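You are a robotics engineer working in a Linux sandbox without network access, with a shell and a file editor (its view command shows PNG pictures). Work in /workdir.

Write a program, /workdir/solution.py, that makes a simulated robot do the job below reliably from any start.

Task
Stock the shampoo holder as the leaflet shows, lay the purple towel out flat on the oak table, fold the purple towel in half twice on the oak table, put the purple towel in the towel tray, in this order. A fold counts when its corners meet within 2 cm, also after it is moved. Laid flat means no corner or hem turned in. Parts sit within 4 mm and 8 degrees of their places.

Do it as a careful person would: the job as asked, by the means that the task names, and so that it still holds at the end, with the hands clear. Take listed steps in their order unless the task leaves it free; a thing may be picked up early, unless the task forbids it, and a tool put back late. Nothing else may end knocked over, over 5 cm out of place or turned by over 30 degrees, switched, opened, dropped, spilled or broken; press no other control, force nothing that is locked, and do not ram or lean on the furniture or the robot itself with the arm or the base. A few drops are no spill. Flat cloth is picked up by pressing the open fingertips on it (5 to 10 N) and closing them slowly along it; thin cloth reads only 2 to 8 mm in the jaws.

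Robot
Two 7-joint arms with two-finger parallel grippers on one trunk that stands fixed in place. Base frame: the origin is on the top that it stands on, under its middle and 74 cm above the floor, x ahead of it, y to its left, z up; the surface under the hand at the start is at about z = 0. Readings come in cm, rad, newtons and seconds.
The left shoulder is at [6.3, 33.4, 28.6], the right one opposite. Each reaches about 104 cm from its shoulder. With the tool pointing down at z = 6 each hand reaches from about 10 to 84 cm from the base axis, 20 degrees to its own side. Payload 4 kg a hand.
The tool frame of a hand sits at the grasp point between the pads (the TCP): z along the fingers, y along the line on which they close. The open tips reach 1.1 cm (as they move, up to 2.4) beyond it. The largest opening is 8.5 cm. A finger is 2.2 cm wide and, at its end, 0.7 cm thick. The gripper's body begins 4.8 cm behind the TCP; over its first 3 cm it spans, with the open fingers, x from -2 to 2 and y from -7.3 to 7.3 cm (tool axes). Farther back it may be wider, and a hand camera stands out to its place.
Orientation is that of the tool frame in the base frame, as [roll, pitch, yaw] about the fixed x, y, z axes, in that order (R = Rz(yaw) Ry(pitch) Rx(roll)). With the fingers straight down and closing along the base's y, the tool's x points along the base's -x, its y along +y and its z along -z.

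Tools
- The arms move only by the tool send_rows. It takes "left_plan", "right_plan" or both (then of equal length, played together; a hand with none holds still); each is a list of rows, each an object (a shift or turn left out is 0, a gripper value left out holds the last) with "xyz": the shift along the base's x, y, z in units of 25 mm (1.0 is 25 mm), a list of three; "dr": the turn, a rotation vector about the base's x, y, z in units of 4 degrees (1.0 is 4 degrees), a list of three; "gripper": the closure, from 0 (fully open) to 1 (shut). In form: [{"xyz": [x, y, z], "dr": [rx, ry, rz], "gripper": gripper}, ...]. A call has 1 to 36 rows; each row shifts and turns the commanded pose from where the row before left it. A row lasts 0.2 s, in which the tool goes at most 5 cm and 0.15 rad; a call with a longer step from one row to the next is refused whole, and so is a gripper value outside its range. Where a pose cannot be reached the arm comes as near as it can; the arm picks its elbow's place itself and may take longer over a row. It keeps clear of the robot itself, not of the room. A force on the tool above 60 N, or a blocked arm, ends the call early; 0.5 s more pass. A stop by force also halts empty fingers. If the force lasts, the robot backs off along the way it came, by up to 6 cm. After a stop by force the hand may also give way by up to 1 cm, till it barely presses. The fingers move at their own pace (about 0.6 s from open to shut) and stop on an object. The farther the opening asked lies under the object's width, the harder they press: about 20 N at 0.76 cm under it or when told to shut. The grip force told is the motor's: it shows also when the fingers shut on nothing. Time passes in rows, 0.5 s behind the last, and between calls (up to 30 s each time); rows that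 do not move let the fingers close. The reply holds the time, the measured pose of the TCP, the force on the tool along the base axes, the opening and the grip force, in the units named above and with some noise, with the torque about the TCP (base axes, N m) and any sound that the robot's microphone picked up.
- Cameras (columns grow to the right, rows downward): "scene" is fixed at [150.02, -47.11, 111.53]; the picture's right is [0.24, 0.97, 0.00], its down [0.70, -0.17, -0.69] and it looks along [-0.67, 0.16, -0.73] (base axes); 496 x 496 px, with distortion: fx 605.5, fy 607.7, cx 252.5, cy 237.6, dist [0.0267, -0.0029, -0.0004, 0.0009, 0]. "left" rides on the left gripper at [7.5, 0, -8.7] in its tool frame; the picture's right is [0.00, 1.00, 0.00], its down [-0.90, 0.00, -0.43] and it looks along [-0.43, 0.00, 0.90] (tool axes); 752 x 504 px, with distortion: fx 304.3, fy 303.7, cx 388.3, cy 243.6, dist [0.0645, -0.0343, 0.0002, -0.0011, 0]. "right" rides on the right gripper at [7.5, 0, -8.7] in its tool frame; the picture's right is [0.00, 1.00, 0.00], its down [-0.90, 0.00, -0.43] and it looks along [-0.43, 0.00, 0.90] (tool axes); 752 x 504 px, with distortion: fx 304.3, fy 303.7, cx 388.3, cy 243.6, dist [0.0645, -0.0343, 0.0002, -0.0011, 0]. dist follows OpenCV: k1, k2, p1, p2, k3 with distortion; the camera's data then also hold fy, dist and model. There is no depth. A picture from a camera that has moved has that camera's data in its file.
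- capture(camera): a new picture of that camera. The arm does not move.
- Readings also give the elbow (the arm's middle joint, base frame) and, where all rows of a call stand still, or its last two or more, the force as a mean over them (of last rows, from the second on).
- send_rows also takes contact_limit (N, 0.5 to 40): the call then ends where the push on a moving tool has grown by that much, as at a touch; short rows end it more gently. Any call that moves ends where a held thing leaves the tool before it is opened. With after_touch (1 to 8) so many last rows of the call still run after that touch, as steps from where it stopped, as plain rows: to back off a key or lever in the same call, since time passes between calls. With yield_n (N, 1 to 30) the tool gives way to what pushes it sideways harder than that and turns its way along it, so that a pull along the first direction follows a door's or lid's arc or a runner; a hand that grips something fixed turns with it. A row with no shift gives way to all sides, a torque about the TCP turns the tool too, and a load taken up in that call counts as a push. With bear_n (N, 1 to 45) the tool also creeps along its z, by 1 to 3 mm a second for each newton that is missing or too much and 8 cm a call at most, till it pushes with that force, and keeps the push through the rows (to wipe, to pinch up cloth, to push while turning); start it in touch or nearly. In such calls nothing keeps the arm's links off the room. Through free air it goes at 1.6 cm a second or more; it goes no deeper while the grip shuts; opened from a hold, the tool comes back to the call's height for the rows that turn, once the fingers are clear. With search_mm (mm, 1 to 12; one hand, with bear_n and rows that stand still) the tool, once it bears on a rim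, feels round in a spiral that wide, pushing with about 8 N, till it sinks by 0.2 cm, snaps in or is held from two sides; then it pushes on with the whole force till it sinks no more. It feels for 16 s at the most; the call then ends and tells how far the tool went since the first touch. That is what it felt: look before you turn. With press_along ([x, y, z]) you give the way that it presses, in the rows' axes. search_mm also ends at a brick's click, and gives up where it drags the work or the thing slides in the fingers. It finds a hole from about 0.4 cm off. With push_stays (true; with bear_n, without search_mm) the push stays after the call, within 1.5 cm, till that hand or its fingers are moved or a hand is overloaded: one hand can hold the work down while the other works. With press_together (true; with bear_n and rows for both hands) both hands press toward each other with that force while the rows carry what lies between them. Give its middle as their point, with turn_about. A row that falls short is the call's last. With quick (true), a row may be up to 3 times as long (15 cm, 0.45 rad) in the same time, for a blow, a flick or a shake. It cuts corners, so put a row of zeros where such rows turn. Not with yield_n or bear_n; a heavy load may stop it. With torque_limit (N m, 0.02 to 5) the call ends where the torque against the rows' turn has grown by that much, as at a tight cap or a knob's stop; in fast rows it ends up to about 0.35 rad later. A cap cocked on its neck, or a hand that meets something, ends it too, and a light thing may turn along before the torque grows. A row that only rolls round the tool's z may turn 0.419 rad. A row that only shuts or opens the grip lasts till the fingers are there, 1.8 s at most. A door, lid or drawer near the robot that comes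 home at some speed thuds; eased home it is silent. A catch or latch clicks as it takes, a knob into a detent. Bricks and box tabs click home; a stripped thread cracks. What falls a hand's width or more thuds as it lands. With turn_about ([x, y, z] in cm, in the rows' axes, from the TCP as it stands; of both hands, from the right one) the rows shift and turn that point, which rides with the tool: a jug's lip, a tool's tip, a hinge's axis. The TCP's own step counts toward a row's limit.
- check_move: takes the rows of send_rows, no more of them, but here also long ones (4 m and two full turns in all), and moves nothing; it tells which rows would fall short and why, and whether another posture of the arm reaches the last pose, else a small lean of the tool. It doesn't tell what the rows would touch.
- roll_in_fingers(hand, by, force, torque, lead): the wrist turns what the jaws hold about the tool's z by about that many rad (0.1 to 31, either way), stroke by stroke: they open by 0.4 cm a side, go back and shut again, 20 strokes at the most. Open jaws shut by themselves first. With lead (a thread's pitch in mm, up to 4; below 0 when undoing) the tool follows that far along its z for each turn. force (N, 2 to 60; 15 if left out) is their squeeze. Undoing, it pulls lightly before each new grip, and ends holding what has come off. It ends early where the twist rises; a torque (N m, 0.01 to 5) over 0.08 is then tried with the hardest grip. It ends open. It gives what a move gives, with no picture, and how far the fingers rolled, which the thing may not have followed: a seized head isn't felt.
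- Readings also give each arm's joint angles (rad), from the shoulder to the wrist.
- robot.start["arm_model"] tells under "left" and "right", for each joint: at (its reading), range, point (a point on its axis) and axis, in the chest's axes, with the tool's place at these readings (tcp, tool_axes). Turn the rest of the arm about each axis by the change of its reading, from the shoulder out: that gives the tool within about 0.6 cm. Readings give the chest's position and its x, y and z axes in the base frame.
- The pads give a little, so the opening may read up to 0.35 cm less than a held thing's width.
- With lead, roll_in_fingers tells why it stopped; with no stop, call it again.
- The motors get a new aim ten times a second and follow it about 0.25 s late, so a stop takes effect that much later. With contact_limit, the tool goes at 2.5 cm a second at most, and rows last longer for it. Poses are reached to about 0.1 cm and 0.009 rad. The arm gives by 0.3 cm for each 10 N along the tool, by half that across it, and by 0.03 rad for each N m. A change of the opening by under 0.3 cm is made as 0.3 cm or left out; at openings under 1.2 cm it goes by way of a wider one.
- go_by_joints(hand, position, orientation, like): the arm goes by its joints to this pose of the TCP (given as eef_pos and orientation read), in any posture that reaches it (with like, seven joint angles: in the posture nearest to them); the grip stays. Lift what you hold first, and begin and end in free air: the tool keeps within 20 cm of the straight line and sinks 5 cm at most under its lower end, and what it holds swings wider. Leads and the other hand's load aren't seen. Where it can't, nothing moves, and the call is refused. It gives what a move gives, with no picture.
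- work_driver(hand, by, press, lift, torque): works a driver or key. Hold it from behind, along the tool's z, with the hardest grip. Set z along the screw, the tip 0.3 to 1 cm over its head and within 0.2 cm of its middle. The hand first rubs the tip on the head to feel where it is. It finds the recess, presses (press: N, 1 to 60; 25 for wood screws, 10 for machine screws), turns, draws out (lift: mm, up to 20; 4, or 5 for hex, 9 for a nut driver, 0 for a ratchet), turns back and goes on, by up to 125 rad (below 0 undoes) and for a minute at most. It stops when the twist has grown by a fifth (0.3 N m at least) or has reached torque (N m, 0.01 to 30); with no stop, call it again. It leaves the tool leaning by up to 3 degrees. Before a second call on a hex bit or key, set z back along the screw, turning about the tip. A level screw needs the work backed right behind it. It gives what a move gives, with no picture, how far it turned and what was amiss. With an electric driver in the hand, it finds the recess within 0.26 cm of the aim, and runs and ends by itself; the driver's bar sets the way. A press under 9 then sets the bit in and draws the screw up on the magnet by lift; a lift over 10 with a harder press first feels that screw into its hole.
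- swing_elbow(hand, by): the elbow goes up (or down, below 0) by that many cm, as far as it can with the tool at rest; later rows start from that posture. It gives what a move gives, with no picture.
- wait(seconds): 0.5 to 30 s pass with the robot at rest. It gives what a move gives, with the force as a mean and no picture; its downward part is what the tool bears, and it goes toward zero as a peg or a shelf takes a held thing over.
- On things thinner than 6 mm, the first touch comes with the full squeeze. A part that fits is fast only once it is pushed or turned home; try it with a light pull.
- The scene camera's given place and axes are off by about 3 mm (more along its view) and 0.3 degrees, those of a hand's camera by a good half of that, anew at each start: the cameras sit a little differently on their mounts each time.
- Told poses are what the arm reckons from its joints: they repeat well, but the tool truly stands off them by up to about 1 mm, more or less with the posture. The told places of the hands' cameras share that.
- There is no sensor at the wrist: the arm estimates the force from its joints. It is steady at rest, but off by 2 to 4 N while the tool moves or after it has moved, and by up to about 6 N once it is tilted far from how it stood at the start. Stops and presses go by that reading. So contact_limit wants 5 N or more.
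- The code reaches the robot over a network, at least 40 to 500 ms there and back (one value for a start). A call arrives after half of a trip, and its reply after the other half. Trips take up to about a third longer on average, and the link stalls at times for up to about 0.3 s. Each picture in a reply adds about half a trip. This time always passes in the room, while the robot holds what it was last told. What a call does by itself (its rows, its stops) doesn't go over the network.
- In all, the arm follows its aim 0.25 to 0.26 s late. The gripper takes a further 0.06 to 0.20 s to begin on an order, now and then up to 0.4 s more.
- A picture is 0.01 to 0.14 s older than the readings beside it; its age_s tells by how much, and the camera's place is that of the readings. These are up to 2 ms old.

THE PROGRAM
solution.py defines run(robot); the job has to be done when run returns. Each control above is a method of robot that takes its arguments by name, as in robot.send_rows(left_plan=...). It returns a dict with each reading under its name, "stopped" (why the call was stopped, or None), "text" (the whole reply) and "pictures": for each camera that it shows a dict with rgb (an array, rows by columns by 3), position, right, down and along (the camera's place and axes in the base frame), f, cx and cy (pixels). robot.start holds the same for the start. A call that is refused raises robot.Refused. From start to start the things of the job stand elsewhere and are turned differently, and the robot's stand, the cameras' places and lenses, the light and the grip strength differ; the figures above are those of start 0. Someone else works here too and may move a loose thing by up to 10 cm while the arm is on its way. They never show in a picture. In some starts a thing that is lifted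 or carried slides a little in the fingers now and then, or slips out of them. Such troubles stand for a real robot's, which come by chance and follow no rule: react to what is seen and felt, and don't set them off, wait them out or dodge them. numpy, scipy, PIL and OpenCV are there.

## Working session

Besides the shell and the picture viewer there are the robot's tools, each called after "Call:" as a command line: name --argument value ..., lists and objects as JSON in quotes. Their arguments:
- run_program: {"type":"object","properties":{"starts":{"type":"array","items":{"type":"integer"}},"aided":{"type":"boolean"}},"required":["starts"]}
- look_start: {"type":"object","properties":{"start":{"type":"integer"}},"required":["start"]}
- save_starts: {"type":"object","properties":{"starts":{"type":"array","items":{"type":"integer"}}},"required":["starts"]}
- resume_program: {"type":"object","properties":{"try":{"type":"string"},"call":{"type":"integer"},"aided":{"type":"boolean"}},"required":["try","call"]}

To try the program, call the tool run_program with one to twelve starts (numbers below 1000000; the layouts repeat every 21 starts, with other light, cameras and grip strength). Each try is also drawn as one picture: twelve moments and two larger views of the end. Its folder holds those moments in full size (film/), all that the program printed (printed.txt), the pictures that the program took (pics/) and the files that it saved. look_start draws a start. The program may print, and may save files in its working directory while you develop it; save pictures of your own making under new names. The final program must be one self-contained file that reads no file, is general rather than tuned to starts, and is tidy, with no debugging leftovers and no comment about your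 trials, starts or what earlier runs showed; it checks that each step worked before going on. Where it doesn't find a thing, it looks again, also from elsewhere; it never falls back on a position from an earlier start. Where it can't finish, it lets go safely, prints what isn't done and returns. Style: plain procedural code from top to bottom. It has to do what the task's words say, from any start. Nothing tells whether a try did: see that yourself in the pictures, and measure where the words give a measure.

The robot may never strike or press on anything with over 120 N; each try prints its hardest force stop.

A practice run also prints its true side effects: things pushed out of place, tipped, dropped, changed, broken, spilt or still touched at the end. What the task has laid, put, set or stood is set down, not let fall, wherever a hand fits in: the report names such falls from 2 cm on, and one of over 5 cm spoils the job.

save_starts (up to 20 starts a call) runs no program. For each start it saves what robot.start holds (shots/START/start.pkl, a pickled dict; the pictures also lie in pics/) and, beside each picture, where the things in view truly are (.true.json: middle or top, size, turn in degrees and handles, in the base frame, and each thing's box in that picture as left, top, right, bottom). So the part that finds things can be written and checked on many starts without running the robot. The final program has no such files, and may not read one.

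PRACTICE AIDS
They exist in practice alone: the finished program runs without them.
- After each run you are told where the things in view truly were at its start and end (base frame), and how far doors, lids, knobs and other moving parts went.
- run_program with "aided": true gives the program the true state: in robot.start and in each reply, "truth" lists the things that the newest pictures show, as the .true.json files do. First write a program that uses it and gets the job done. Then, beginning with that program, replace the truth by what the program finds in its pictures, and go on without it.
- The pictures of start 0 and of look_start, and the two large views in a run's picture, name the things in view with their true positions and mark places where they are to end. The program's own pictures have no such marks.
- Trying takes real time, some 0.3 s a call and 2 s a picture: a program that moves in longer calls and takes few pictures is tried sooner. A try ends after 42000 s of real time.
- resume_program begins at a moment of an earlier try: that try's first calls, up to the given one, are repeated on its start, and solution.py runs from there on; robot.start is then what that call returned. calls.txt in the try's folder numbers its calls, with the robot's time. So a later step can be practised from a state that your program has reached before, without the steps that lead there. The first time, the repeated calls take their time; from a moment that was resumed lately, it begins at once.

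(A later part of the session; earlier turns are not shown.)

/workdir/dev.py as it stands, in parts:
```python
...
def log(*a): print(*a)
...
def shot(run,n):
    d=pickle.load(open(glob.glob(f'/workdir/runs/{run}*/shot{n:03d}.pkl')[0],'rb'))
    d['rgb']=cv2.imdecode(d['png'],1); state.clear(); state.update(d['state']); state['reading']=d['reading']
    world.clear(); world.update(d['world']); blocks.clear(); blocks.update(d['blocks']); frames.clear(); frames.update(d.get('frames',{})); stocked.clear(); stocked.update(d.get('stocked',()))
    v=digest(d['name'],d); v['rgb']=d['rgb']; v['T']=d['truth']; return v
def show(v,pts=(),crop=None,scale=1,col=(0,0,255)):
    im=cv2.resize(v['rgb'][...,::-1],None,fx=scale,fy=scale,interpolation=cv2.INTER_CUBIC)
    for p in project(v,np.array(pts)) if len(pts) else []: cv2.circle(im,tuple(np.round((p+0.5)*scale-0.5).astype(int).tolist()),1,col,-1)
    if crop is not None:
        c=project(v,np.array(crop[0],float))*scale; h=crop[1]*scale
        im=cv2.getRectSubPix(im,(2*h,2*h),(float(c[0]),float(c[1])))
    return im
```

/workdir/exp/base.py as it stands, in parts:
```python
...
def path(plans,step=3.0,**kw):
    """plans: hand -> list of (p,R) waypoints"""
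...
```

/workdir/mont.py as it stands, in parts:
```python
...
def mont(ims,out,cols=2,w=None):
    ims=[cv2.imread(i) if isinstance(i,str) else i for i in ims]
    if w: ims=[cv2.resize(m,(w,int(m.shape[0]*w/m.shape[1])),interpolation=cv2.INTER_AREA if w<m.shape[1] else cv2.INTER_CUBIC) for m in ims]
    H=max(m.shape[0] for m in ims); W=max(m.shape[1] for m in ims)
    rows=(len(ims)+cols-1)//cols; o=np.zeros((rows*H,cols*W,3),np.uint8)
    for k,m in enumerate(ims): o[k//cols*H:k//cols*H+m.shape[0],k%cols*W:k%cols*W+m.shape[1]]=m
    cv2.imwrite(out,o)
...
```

```bash
cd /workdir && ls -t exp | head -40 | tr '\n' ' '; echo; ls runs | sed 's/_start.*//' | uniq -c | tr '\n' ' '; grep -l -i "spine\|closed end\|fold end" exp/*; cat tw.py dev.py mont.py lg.sh
```

```text
p1.py t1.py s3.py s2.py s1.py e11.py e10.py base.py e9.py e8.py e7.py e6.py e5.py e4.py e3.py e2.py e1.py 
      1 003       1 004       1 005       4 006       1 007       1 008       1 009       1 010       1 011       1 012       1 013       1 014       1 015       1 016       1 017       1 018      11 019       4 020      10 021       4 022       6 023       4 024       1 025      12 026 # tw.py RUN [first] [count]: outlines at each observation
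from dev import *
import re
def tt(): return None
def observations(run):
    L=open(glob.glob(f'runs/{run}*/log.txt')[0]).read().split('\n'); last=[]; out=[]
    for l in L:
        m=re.search(r'shot (\d+) ',l)
        if m: last.append(int(m[1]))
        m=re.match(r'\[(\d+)\] towel .* area [\d.]+ (\d+)( T (\[\[.*\]\]))?',l)
        if m: out.append((m[1],last[-int(m[2]):],eval(m[4]) if m[4] else None))
    return out
def picture(run,t,ns,C,h=0.4):
    views=[shot(run,n) for n in ns]; ol,_=footprint([without(v,['leaflet']+list(PARTS)) for v in views],world['towel'],h)
    c=box_of(ol)[0][:2]; ax=np.arange(-30,30,0.15); cells=c+np.stack(np.meshgrid(ax,-ax),-1); im=np.zeros((400,400,3),np.uint8)
    for v in views[::-1]:
        px=project(v,at_height(cells,h)).astype(np.float32); w=cv2.remap(v['rgb'][...,::-1],px[...,0],px[...,1],cv2.INTER_LINEAR); u=cv2.remap(v['usable'],px[...,0],px[...,1],cv2.INTER_NEAREST)>0
        im[u]=w[u]
    Q=lambda p:(int((p[0]-c[0]+30)/0.15),int((30-(p[1]-c[1]))/0.15))
    for q in ol[::2]: im[np.clip(Q(q)[1],0,399),np.clip(Q(q)[0],0,399)]=(0,255,255)
    for tp in find_tips(ol): cv2.circle(im,Q(tp[2]),3,(0,0,255),-1); cv2.putText(im,f'{tp[0]*100:.0f}',Q(tp[2]),0,0.55,(0,0,0),2)
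    for i,q in enumerate(C or []): cv2.circle(im,Q(q),6,(0,255,0),1); cv2.putText(im,str(i),(Q(q)[0]-16,Q(q)[1]+16),0,0.5,(0,255,0),1)
    cv2.putText(im,f'{run[-3:]} t{t} {area(ol)/TOWEL.prod():.2f}',(3,15),0,0.55,(255,255,255),2)
    return im
if __name__=='__main__':
    ims=[]
    for a in sys.argv[1:]:
        run,_,sel=a.partition(':'); obs=observations(run)
        obs=[obs[int(i)] for i in sel.split(',')] if sel else obs
        ims+=[picture(run,*o) for o in obs]
    mont(ims,'v/m.png',min(len(ims),5))
import pickle,glob,sys,time
import os
_src=''.join(open('/workdir/src/'+f).read() for f in sorted(os.listdir('/workdir/src')) if f[0] in 'abcde' and f.endswith('.py'))
exec(_src)
from mont import mont
def log(*a): print(*a)
def r1(v,n=1): return np.round(np.array(v,float),n).tolist()
TN={'shampoo bottle':'small shampoo bottle','rinse bottle':'small rinse bottle','tonic bottle':'scalp tonic bottle','mask tub':'small mask tub','scalp brush':'scalp brush'}
def shot(run,n):
    d=pickle.load(open(glob.glob(f'/workdir/runs/{run}*/shot{n:03d}.pkl')[0],'rb'))
    d['rgb']=cv2.imdecode(d['png'],1); state.clear(); state.update(d['state']); state['reading']=d['reading']
    world.clear(); world.update(d['world']); blocks.clear(); blocks.update(d['blocks']); frames.clear(); frames.update(d.get('frames',{})); stocked.clear(); stocked.update(d.get('stocked',()))
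    v=digest(d['name'],d); v['rgb']=d['rgb']; v['T']=d['truth']; return v
def show(v,pts=(),crop=None,scale=1,col=(0,0,255)):
    im=cv2.resize(v['rgb'][...,::-1],None,fx=scale,fy=scale,interpolation=cv2.INTER_CUBIC)
    for p in project(v,np.array(pts)) if len(pts) else []: cv2.circle(im,tuple(np.round((p+0.5)*scale-0.5).astype(int).tolist()),1,col,-1)
    if crop is not None:
        c=project(v,np.array(crop[0],float))*scale; h=crop[1]*scale
        im=cv2.getRectSubPix(im,(2*h,2*h),(float(c[0]),float(c[1])))
    return im
import sys,cv2,numpy as np
def mont(ims,out,cols=2,w=None):
    ims=[cv2.imread(i) if isinstance(i,str) else i for i in ims]
    if w: ims=[cv2.resize(m,(w,int(m.shape[0]*w/m.shape[1])),interpolation=cv2.INTER_AREA if w<m.shape[1] else cv2.INTER_CUBIC) for m in ims]
    H=max(m.shape[0] for m in ims); W=max(m.shape[1] for m in ims)
    rows=(len(ims)+cols-1)//cols; o=np.zeros((rows*H,cols*W,3),np.uint8)
    for k,m in enumerate(ims): o[k//cols*H:k//cols*H+m.shape[0],k%cols*W:k%cols*W+m.shape[1]]=m
    cv2.imwrite(out,o)
if __name__=='__main__':
    cols=int(sys.argv[1]); w=int(sys.argv[2]); ims=[]
    for f in sys.argv[3:]:
        m=cv2.imread(f); cv2.putText(m,f.split('/')[-1][:-4],(5,20),0,0.6,(0,255,255),2); ims.append(m)
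    mont(ims,'/workdir/v/m.png',cols,w or None)
#!/bin/bash
# lg.sh RUN PATTERN WIDTH
for d in runs/$1*; do echo == $d; grep -E "$2" $d/log.txt | sed "s/'foot_top_z', //; s/'tilt', /t/" | cut -c1-${3:-200}; done
```

```bash
cd /workdir && cat src/b_see.py
```

```text
# ---------------------------------------------------------------- the things of the job

TABLE, TRAY, LEAFLET, HOLDER = (119.0, 73.5), (20.0, 29.0), (42.0, 19.3), (17.4, 13.8)
LEAFLET_TOP = (-4.3, 26.5)
PLATE = 0.8

# In the leaflet's order. Sections are (radius, bottom, top), and the crown is the one best seen from above.
# A grip is (width, height) and a ring (outer radius, top); a part settles upright from the given lean.
# Seats are in the holder's frame, which has its label at -y.
BOTTLE = dict(sections=[(1.85, 0.2, 8.1), (1.37, 8.1, 11.2)], coloured=(2.5, 5.0, 8.0), crown=('pale', 1),
              grip=(3.75, 6.8), ring=(2.4, 3.0), settles=0.05)
PARTS = {
    'shampoo bottle': dict(BOTTLE, colour='teal', seat=(-5.92, 3.58)),
    'rinse bottle': dict(BOTTLE, colour='pink', seat=(0.0, 3.58)),
    'tonic bottle': dict(BOTTLE, colour='green', seat=(5.92, 3.58)),
    'mask tub': dict(sections=[(2.3, 0.1, 3.1), (2.47, 3.1, 3.9)], coloured=(4.0,), crown=('yellow', 1),
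                     grip=(4.9, 3.1), ring=(2.9, 2.2), settles=0.4, colour='yellow', seat=(-3.9, -2.88)),
    'scalp brush': dict(sections=[(2.55, 0.74, 1.34), (1.45, 1.34, 4.44)], coloured=(2.0, 4.0), crown=('orange', 0),
                        grip=(3.0, 3.7), ring=(3.05, 2.2), settles=0.5, colour='orange', seat=(3.9, -2.88)),
}
# Range of hue in degrees and least saturation, in the plane of log(red / green) and log(blue / green).
COLOURS = {'teal': (150, 215, 0.35), 'pink': (-8, 36, 0.25), 'green': (-140, -102, 0.5),
           'yellow': (-101, -80, 0.45), 'orange': (-80, -30, 0.68), 'purple': (31, 90, 0.15)}
SURVEY = [(0.8, 44, 44, -0.55), (0.2, 50, 44, -0.55), (-0.45, 50, 44, -0.55), (-0.45, 46, 38, 0.0), (0.3, 46, 38, 0.0)]
SLIDE = np.eye(6)[:2]
CELL = 0.5
GRID = np.stack(np.meshgrid(np.arange(-50, 110, CELL), np.arange(-100, 100, CELL)), -1)


# ---------------------------------------------------------------- pictures

def ramp(value, middle, width):
    return np.clip(0.5 + (value - middle) / width, 0, 1).astype(np.float32)


def project(view, points):
    """Pixel places of points; those behind the camera or far outside its field land off the picture."""
    x, y, z = np.moveaxis((points - view['position']) @ view['axes'].T, -1, 0)
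    x, y = x / np.maximum(z, 1e-3), y / np.maximum(z, 1e-3)
    far = (x * x + y * y > 2.4) | (z < 1)
    x, y = np.where(far, 0, x), np.where(far, 0, y)
    k1, k2, p1, p2, k3 = view['dist']
    r = x * x + y * y
    gain = 1 + r * (k1 + r * (k2 + r * k3))
    column = view['f'] * (x * gain + 2 * p1 * x * y + p2 * (r + 2 * x * x)) + view['cx']
    row = view['fy'] * (y * gain + p1 * (r + 2 * y * y) + 2 * p2 * x * y) + view['cy']
    return np.where(far[..., None], -50.0, np.stack([column, row], -1))


def sample(view, layer, points):
    """A layer's values where the points show in the view, and whether they show there."""
    pixels = np.moveaxis(project(view, points)[..., ::-1], -1, 0)
    return [ndimage.map_coordinates(view[name], pixels, order=order) for name, order in ((layer, 1), ('usable', 0))]


def blank_out(view, points):
    """Marks the convex outline of some points as unusable."""
    local = (points - view['position']) @ view['axes'].T
    pixels = local[:, :2] / np.maximum(local[:, 2:], 0.3) * view['f'] * 1.015 + (view['cx'], view['cy'])
    cv2.fillConvexPoly(view['usable'], cv2.convexHull(np.clip(pixels, -9999, 9999).astype(np.int32)), 0)


def digest(camera, picture):
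    """A picture as a view: the camera's data and one layer, from 0 to 1, for each kind of surface."""
    view = {key: picture[key] for key in ('f', 'cx', 'cy')}
    view.update(camera=camera, fy=picture.get('fy', picture['f']), dist=picture.get('dist', np.zeros(5)),
                axes=np.array([picture[key] for key in ('right', 'down', 'along')], float))
    view['position'] = np.array(picture['position'], float) + state.get(('mount', camera), np.zeros(3)) @ view['axes']
    rgb = cv2.GaussianBlur(np.asarray(picture['rgb'], np.float32), (0, 0), 0.7) + 6
    red, blue = np.log(rgb[..., 0] / rgb[..., 1]), np.log(rgb[..., 2] / rgb[..., 1])
    light = rgb.max(-1)
    wood = (red > 0.05) & (red < 0.5) & (blue < -0.27) & (blue > -0.6) & (light > 90)
    oak_red, oak_blue, oak_light = [np.median(x[wood]) for x in (red, blue, light)] if wood.sum() > 500 else (0.23, -0.38, 190)
    red = red - np.clip(oak_red + 0.6 * oak_blue, -0.05, 0.12)
    hue, saturation = np.degrees(np.arctan2(blue, red)), np.hypot(red, blue)
    for name, (low, high, least) in COLOURS.items():
        off = abs((hue - (low + high) / 2 + 180) % 360 - 180)
        view[name] = ramp(-off, (low - high) / 2, 8) * ramp(saturation, least, 0.3 * least) * ramp(light, 35, 20)
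    view['dark'] = ramp(-light, -0.55 * oak_light, 0.3 * oak_light) * ramp(-saturation, -0.4, 0.15)
    view['pale'] = ramp(light, 0.5 * oak_light, 0.2 * oak_light) * ramp(-saturation, -0.18, 0.08)
    view['oak'] = (ramp(-blue, -0.62 * oak_blue, 0.08) * ramp(red, 0.0, 0.06) * ramp(light, 0.35 * oak_light, 20)
                   * (1 - view['yellow']) * (1 - view['orange']))
    view['thing'] = 1 - view['oak']
    view['light'] = light / oak_light
    view['edge'] = np.sqrt(sum(slope ** 2 for slope in np.gradient(np.sqrt(rgb), axis=(0, 1))).sum(-1))
    view['usable'] = np.ones(light.shape, np.float32)
    if camera in HANDS:
        (position, rotation), width = pose(camera), opening(camera)
        tip = fingertip(width) + 0.2
        finger = [(x * across, y, z) for x in (-1, 1) for across, z, sides in
                  ((1.3, tip, (width / 2 - 0.2, width / 2 + 1.0)), (1.7, tip - 4, (width / 2 - 0.3, width / 2 + 2.4)),
                   (2.3, -5.5, (1.0, 7.8))) for y in sides]
        palm = [(x, y, z) for x in (-2.3, 2.3) for y in (-9, 9) for z in (-4.7, -9)]
        for corners in (np.array(finger), np.array(finger) * (1, -1, 1), np.array(palm)):
            blank_out(view, position + corners @ rotation.T)
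    return view


def without(view, names):
    """The view with the leaflet's print, the holder's rings or some parts left out."""
    view = dict(view, usable=view['usable'].copy())
    for name in names:
        if name == 'leaflet':
            blank_out(view, placed(world[name], leaflet_card()))
        for x, y, _, _, _, radius, top in blocks.get(name, []):
            if radius > 0:
                rim = (x, y) + (radius + 0.15) * direction(np.linspace(0, 2 * np.pi, 16, endpoint=False))
                blank_out(view, np.vstack([at_height(rim, 0.0), at_height(rim, top + 0.2)]))
    return view


def look(camera):
    return digest(camera, call('capture', camera=camera)['pictures'][camera])


def from_above(views, layer, height=0.0):
    """A layer on the map's grid: its mean and its greatest value over the views, and where any of them sees."""
    values, seen = np.moveaxis([sample(view, layer, at_height(GRID, height)) for view in views], 1, 0)
    return (values * seen).sum(0) / np.maximum(seen.sum(0), 1), (values * seen).max(0), seen.max(0)


def within(place, size, points=GRID):
    """How far each point lies inside a rectangle."""
    offset, axis = points[..., :2] - place[:2], direction(place[2])
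    return np.minimum(size[0] / 2 - abs(offset @ axis), size[1] / 2 - abs(offset @ normal(axis)))


def find_rectangle(inside, around, size, border=3.0):
    """The place of the rectangle that best covers one map and is bordered by another, and its score up to 1."""
    side = int(np.hypot(*GRID.shape[:2]))
    core, inner, outer = [tuple(2 * int((extent / 2 + more) / CELL) + 1 for extent in size) for more in (-border, 0, border)]

    def band(image, small, large):
        return (np.prod(large) * cv2.blur(image, large) - np.prod(small) * cv2.blur(image, small)) / (np.prod(large) - np.prod(small))

    best = (-np.inf, None)
    for yaw in np.radians(np.arange(0, 180, 3)):
        axes = np.array([direction(yaw), normal(direction(yaw))]).T
        mapping = np.c_[axes, np.array(GRID.shape[1::-1]) / 2 - axes @ (side / 2, side / 2)]
        first, second = [cv2.warpAffine(image.astype(np.float32), mapping, (side, side), flags=cv2.WARP_INVERSE_MAP)
                         for image in (inside, around)]
        score = (cv2.blur(first, inner) + band(first, core, inner) + 2 * band(second, inner, outer)) / 4
        _, top, _, cell = cv2.minMaxLoc(score)
        if top > best[0]:
            best = (top, np.r_[GRID[0, 0] + CELL * (mapping @ (*cell, 1)), yaw])
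    return best[1], best[0]


def polygon_outline(corners, spacing=1.0):
    """The outline of a flat polygon: from any eye, its points, their tangents and their outward directions."""
    points, tangents = [], []
    for start, end in zip(corners, np.roll(corners, -1, 0)):
        shares = np.linspace(0.08, 0.92, int(length(end - start) / spacing))[:, None]
        points.append(start + shares * (end - start))
        tangents.append(np.tile(unit(end - start), (len(shares), 1)))
    points, tangents = np.concatenate(points), np.concatenate(tangents)
    return lambda eye: (points, tangents, points - corners.mean(0))


def in_sections(points, sections, margin):
    """Which points lie in a stack of cylinders along z, grown by a margin."""
    across, along = length(points[..., :2]), points[..., 2]
    return np.any([(across < radius + margin) & (along > bottom - margin) & (along < top + margin)
                   for radius, bottom, top in sections], 0)


def round_outline(sections):
    """The outline of such a stack, which depends on the eye."""
    def outline(eye):
        pieces = []
        for radius, bottom, top in sections:
            graze = np.arccos(min(radius / length(eye[:2]), 1.0))
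            angles = np.linspace(-np.pi, np.pi, 48, endpoint=False)
            near_end, far_end = (top, bottom) if eye[2] > (top + bottom) / 2 else (bottom, top)
            heights = np.where((abs(angles) < graze) & ((eye[2] > top) | (eye[2] < bottom)), far_end, near_end)
            flank = np.arange(bottom, top, 0.3) if graze > 0.3 else np.zeros(0)
            radial = direction(bearing(eye) + np.r_[angles, [graze] * len(flank), [-graze] * len(flank)])
            points = at_height(radius * radial, np.r_[heights, flank, flank])
            tangents = np.vstack([at_height(normal(radial[:len(angles)]), 0.0), np.tile(UP, (2 * len(flank), 1))])
            pieces.append((points, tangents, points - (top + bottom) / 2 * UP))
        points, tangents, outward = map(np.concatenate, zip(*pieces))
        rays = eye + (points - eye) * np.linspace(0.5, 1.6, 220)[:, None, None]
        free = ~in_sections(rays, sections, -0.03).any(0)
        return points[free], tangents[free], outward[free]
    return outline


def fit_outline(views, layer, frame, outline, freedoms, coarse, fine):
    """Moves a frame (origin, rotation) till the thing's outline lies where the layer falls off.

    Freedoms are the allowed motions, each a shift and a turn. Returns the frame and the mean fall, up to 1."""
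    (origin, rotation), quality = frame, 0.0
    for band in np.geomspace(coarse, fine, 10):
        steps, found = np.linspace(-band, band, 21), []
        for view in views:
            points, tangents, outward = (part @ rotation.T for part in outline((view['position'] - origin) @ rotation))
            across = unit(np.cross(origin + points - view['position'], tangents))
            across *= np.sign((across * outward).sum(1, keepdims=True))
            probes = origin + points + steps[:, None, None] * across
            values, seen = sample(view, layer, probes)
            falls = np.maximum(values[:-2] - values[2:], 0) ** 2 if band > 0.33 else sample(view, 'edge', probes[1:-1])[0] ** 4
            offsets = steps[1:-1] @ falls / (falls.sum(0) + 1e-12)
            strength = np.maximum(values[:7].mean(0) - values[-7:].mean(0), 0)
            motion = np.c_[across, np.cross(points, across)] @ freedoms.T
            found.append(np.c_[offsets, strength, length(points), motion][seen.min(0) > 0])
        found = np.concatenate(found)
        if len(found) < 10:
            return frame, 0.0
        offsets, strength, motion, change = found[:, 0], found[:, 1], found[:, 3:], np.zeros(len(freedoms))
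        damping = 0.02 * np.diag(length(freedoms[:, :3]) ** 2 + (found[:, 2].mean() * length(freedoms[:, 3:])) ** 2)
        for scale in (1.0, 0.5, 0.25, 0.25):
            weights = strength / (1 + ((offsets - motion @ change) / (scale * band)) ** 2) ** 2
            change = np.linalg.solve(motion.T * weights @ motion + damping, motion.T * weights @ offsets)
        twist = change @ freedoms
        origin, rotation = origin + twist[:3], turned(twist[3:]) @ rotation
        quality = max(quality, strength.mean()) if band < 2.2 * fine else 0.0
    return (origin, rotation), quality


def fit_place(views, layer, place, corners, coarse, fine):
    """The same for a flat polygon on a thing that can slide and turn on the table."""
    frame = at_height(place, 0.0), turned(place[2] * UP)
    outline = polygon_outline(corners, np.ptp(corners[:, 0]) / 40)
    (origin, rotation), quality = fit_outline(views, layer, frame, outline, np.eye(6)[[0, 1, 5]], coarse, fine)
    return np.r_[origin[:2], bearing(rotation[:, 0])], quality


# ---------------------------------------------------------------- finding the things

def note(name, place):
    """Records where a thing stands and the room that it takes."""
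    place = world[name] = np.array(place, float)

    def box(centre, size, top):
        return (*placed(place, centre), place[2], size[0] / 2, size[1] / 2, 0, top)

    if name == 'holder':
        blocks[name] = [box((0, 0), HOLDER, PLATE)] + [(*seat(part), 0, 0, 0, *PARTS[part]['ring']) for part in PARTS]
        for part in stocked:
            note_part(part, upright(seat(part), PLATE))
    elif name == 'tray':
        rims = [box((side * (TRAY[0] / 2 - 0.3), 0), (0.6, TRAY[1]), 2.2) for side in (-1, 1)]
        blocks[name] = rims + [box((0, side * (TRAY[1] / 2 - 0.3)), (TRAY[0], 0.6), 2.2) for side in (-1, 1)]
    elif name == 'leaflet':
        fronts = np.linspace(LEAFLET[1] / 2, LEAFLET_TOP[0], 9)[:-1]
        tops = np.linspace(0, LEAFLET_TOP[1], 9)[1:]
        blocks[name] = [box((0, (front - 6.0) / 2), (LEAFLET[0], front + 6.0), top) for front, top in zip(fronts, tops)]
        blocks[name].append(box((0, 0), LEAFLET, 2.0))


def note_part(name, frame):
    frames[name] = frame
    origin, axis = frame[0], frame[1][:, 2]
    sine = length(axis[:2])
    blocks[name] = [(*(origin + (bottom + top) / 2 * axis)[:2], bearing(axis), sine * (top - bottom) / 2, 0, radius + 0.1,
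                     origin[2] + max(bottom * axis[2], top * axis[2]) + sine * radius + 0.3)
                    for radius, bottom, top in PARTS[name]['sections']]


def seat(name):
    return placed(world['holder'], PARTS[name]['seat'])


def upright(place, height=0.0):
    return at_height(place, height), np.eye(3)


def leaflet_card():
    x, foot, (back, top) = LEAFLET[0] / 2, LEAFLET[1] / 2, LEAFLET_TOP
    return np.array([(x, foot, 0), (-x, foot, 0), (-x, back, top), (x, back, top)])


def find_furniture(views):
    """Finds table, tray, leaflet and holder."""
    oak, bare, seen = from_above(views, 'oak')
    table, _ = find_rectangle(oak, 1 - oak, TABLE)
    note('table', fit_place(views[:-1], 'oak', table, at_height(rectangle(TABLE), 0.0), 3.0, 1.0)[0])
    on_table = within(world['table'], TABLE) > 0
    bare = bare * on_table
    covered = (1 - bare) * on_table * (1 - from_above(views, 'purple')[0])
    tray, tray_score = find_rectangle(covered * from_above(views, 'pale')[0], bare, TRAY)
    covered = covered * (within(tray, TRAY) < -1)
    leaflet, leaflet_score = find_rectangle(covered, bare, LEAFLET)
    guesses = [(*placed(leaflet, (shift, 0)), leaflet[2] + flip) for shift in (-5, 0, 5) for flip in (0, np.pi)]
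    fits = [fit_place(views, 'thing', guess, leaflet_card(), 4.0, 1.2) for guess in guesses]
    leaflet = max(fits, key=lambda fit: fit[1])[0]
    covered = covered * (within(leaflet, LEAFLET) < -1)
    holder, holder_score = find_rectangle(covered * from_above(views, 'dark')[0], bare, HOLDER, 2.0)
    log('scores', r1([tray_score, leaflet_score, holder_score], 2))
    if min(tray_score, leaflet_score, holder_score) < 0.55:
        raise Trouble('the tray, the leaflet or the holder was not found')
    note('leaflet', leaflet)
    note('tray', fit_place(views, 'thing', tray, at_height(rectangle(TRAY), 2.2), 2.5, 1.0)[0])
    note('holder', fit_place(views, 'dark', holder, at_height(rectangle(HOLDER), PLATE), 1.5, 0.8)[0])


def fit_part(views, name, frame, freedoms, coarse=1.5):
    """Fits a part's frame, at its foot with z along its axis, to the views."""
    views = [dict(without(view, ['leaflet']), own=np.maximum(view[PARTS[name]['colour']], view['pale'])) for view in views]
    return fit_outline(views, 'own', frame, round_outline(PARTS[name]['sections']), freedoms, coarse, 0.2)


def fit_crown(view, name, frame):
    """Where exactly an upright part stands, from a view straight down on it."""
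    layer, section = PARTS[name]['crown']
    return fit_outline([view], layer, frame, round_outline([PARTS[name]['sections'][section]]), SLIDE, 0.7, 0.2)


def spot_part(views, name):
    """The place on the table over which the views agree best on a part's colour, and that agreement."""
    part, views = PARTS[name], [without(view, ['leaflet']) for view in views]
    cells = GRID[within(world['table'], TABLE) > -2]
    points = np.array([at_height(cells, height) for height in part['coloured']])
    values, seen = np.moveaxis([sample(view, part['colour'], points) for view in views], 1, 0)
    score = (values * seen).sum((0, 1)) / (seen.sum((0, 1)) + 0.5 * len(points))
    near = (score > 0.9 * score.max()) & (length(cells - cells[np.argmax(score)]) < 3)
    return (cells[near].mean(0) if near.any() else cells[0]), score.max()


def tour(shift=0.0):
    """Views of the whole table from both hands and from the fixed camera."""
    views = []
    for hand in ('right', 'left'):
        for azimuth, radius, height, tilt in SURVEY:
            try:
                travel(hand, overhead(hand, azimuth + shift, radius, height, tilt), OPEN)
                views.append(look(hand))
            except Trouble:
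                straighten(hand, overhead(hand, *SURVEY[0]))
        park(hand)
    return views + [look('scene')]


def survey():
    """Looks the table over and notes where everything stands."""
    views = tour()
    find_furniture(views)
    spot_towel(views)
    for name in PARTS:
        place, score = spot_part(views, name)
        if score > 0.25:
            note_part(name, fit_part(views, name, upright(place), SLIDE)[0])
    return views


def viewpoint(hand, target, height, headings=HEADINGS, tilts=(-0.25, -0.45, -0.05, -0.65)):
    """A free pose, near to the present one, with the hand's camera at a height straight above a point."""
    angles = np.array([(heading, tilt) for tilt in tilts for heading in headings])
    rotations = np.array([tool(*pair) for pair in angles])
    positions = at_height(target, height) - rotations @ CAMERA
    room = np.minimum(slack(hand, positions, rotations), clearance(hand, (positions, rotations), OPEN) - 2)
    twists = posture(hand, positions, rotations)[4] - posture(hand, *pose(hand))[4]
    best = np.argmax(3 * np.minimum(room, 1.0) - 0.3 * abs(twists) - 2 * abs(angles[:, 1] - tilts[0]))
    return (positions[best], rotations[best]) if room[best] > 0 else None


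def look_down(hand, target, height, **choices):
    """A view from straight above a point, taken from higher up or nearer by if need be."""
    inward = unit(SHOULDER[hand][:2] - target[:2])
    for shift, rise in ((0, 0), (0, 6), (5, 0), (0, 14), (10, 6), (-8, 10), (20, 14)):
        goal = viewpoint(hand, target[:2] + shift * inward, height + rise, **choices)
        if goal is not None:
            travel(hand, goal, OPEN)
            return look(hand)
    raise Trouble('no viewpoint is within reach')
```

```bash
cd /workdir && cat > /tmp/a.py <<'E'
import sys; sys.path.insert(0,'/workdir')
from dev import *
import re
ims=[]
for run in ('026_start75','026_start80','026_start85'):
    L=open(glob.glob(f'runs/{run}*/log.txt')[0]).read().split('\n')
    ns=[];last=None
    for i,l in enumerate(L):
        m=re.search(r'shot (\d+) ',l)
        if m: last=int(m[1])
        m=re.search(r'pinch \w+ \[([-\d.]+), ([-\d.]+)\]',l)
        if m: ns.append((last,float(m[1]),float(m[2])))
    for n,x,y in ns[-2:]:
        v=shot(run,n); ims.append(show(v,crop=((x,y,1),150),scale=1.0 and 1))
    v=shot(run,ns[-2][0]+1); ims.append(cv2.resize(v['rgb'][100:500,176:576,::-1],(300,300)))
    v=shot(run,ns[-1][0]+1); ims.append(cv2.resize(v['rgb'][100:500,176:576,::-1],(300,300)))
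mont(ims,'v/m.png',4)
E
python3 /tmp/a.py
```

```text
(no output)
```

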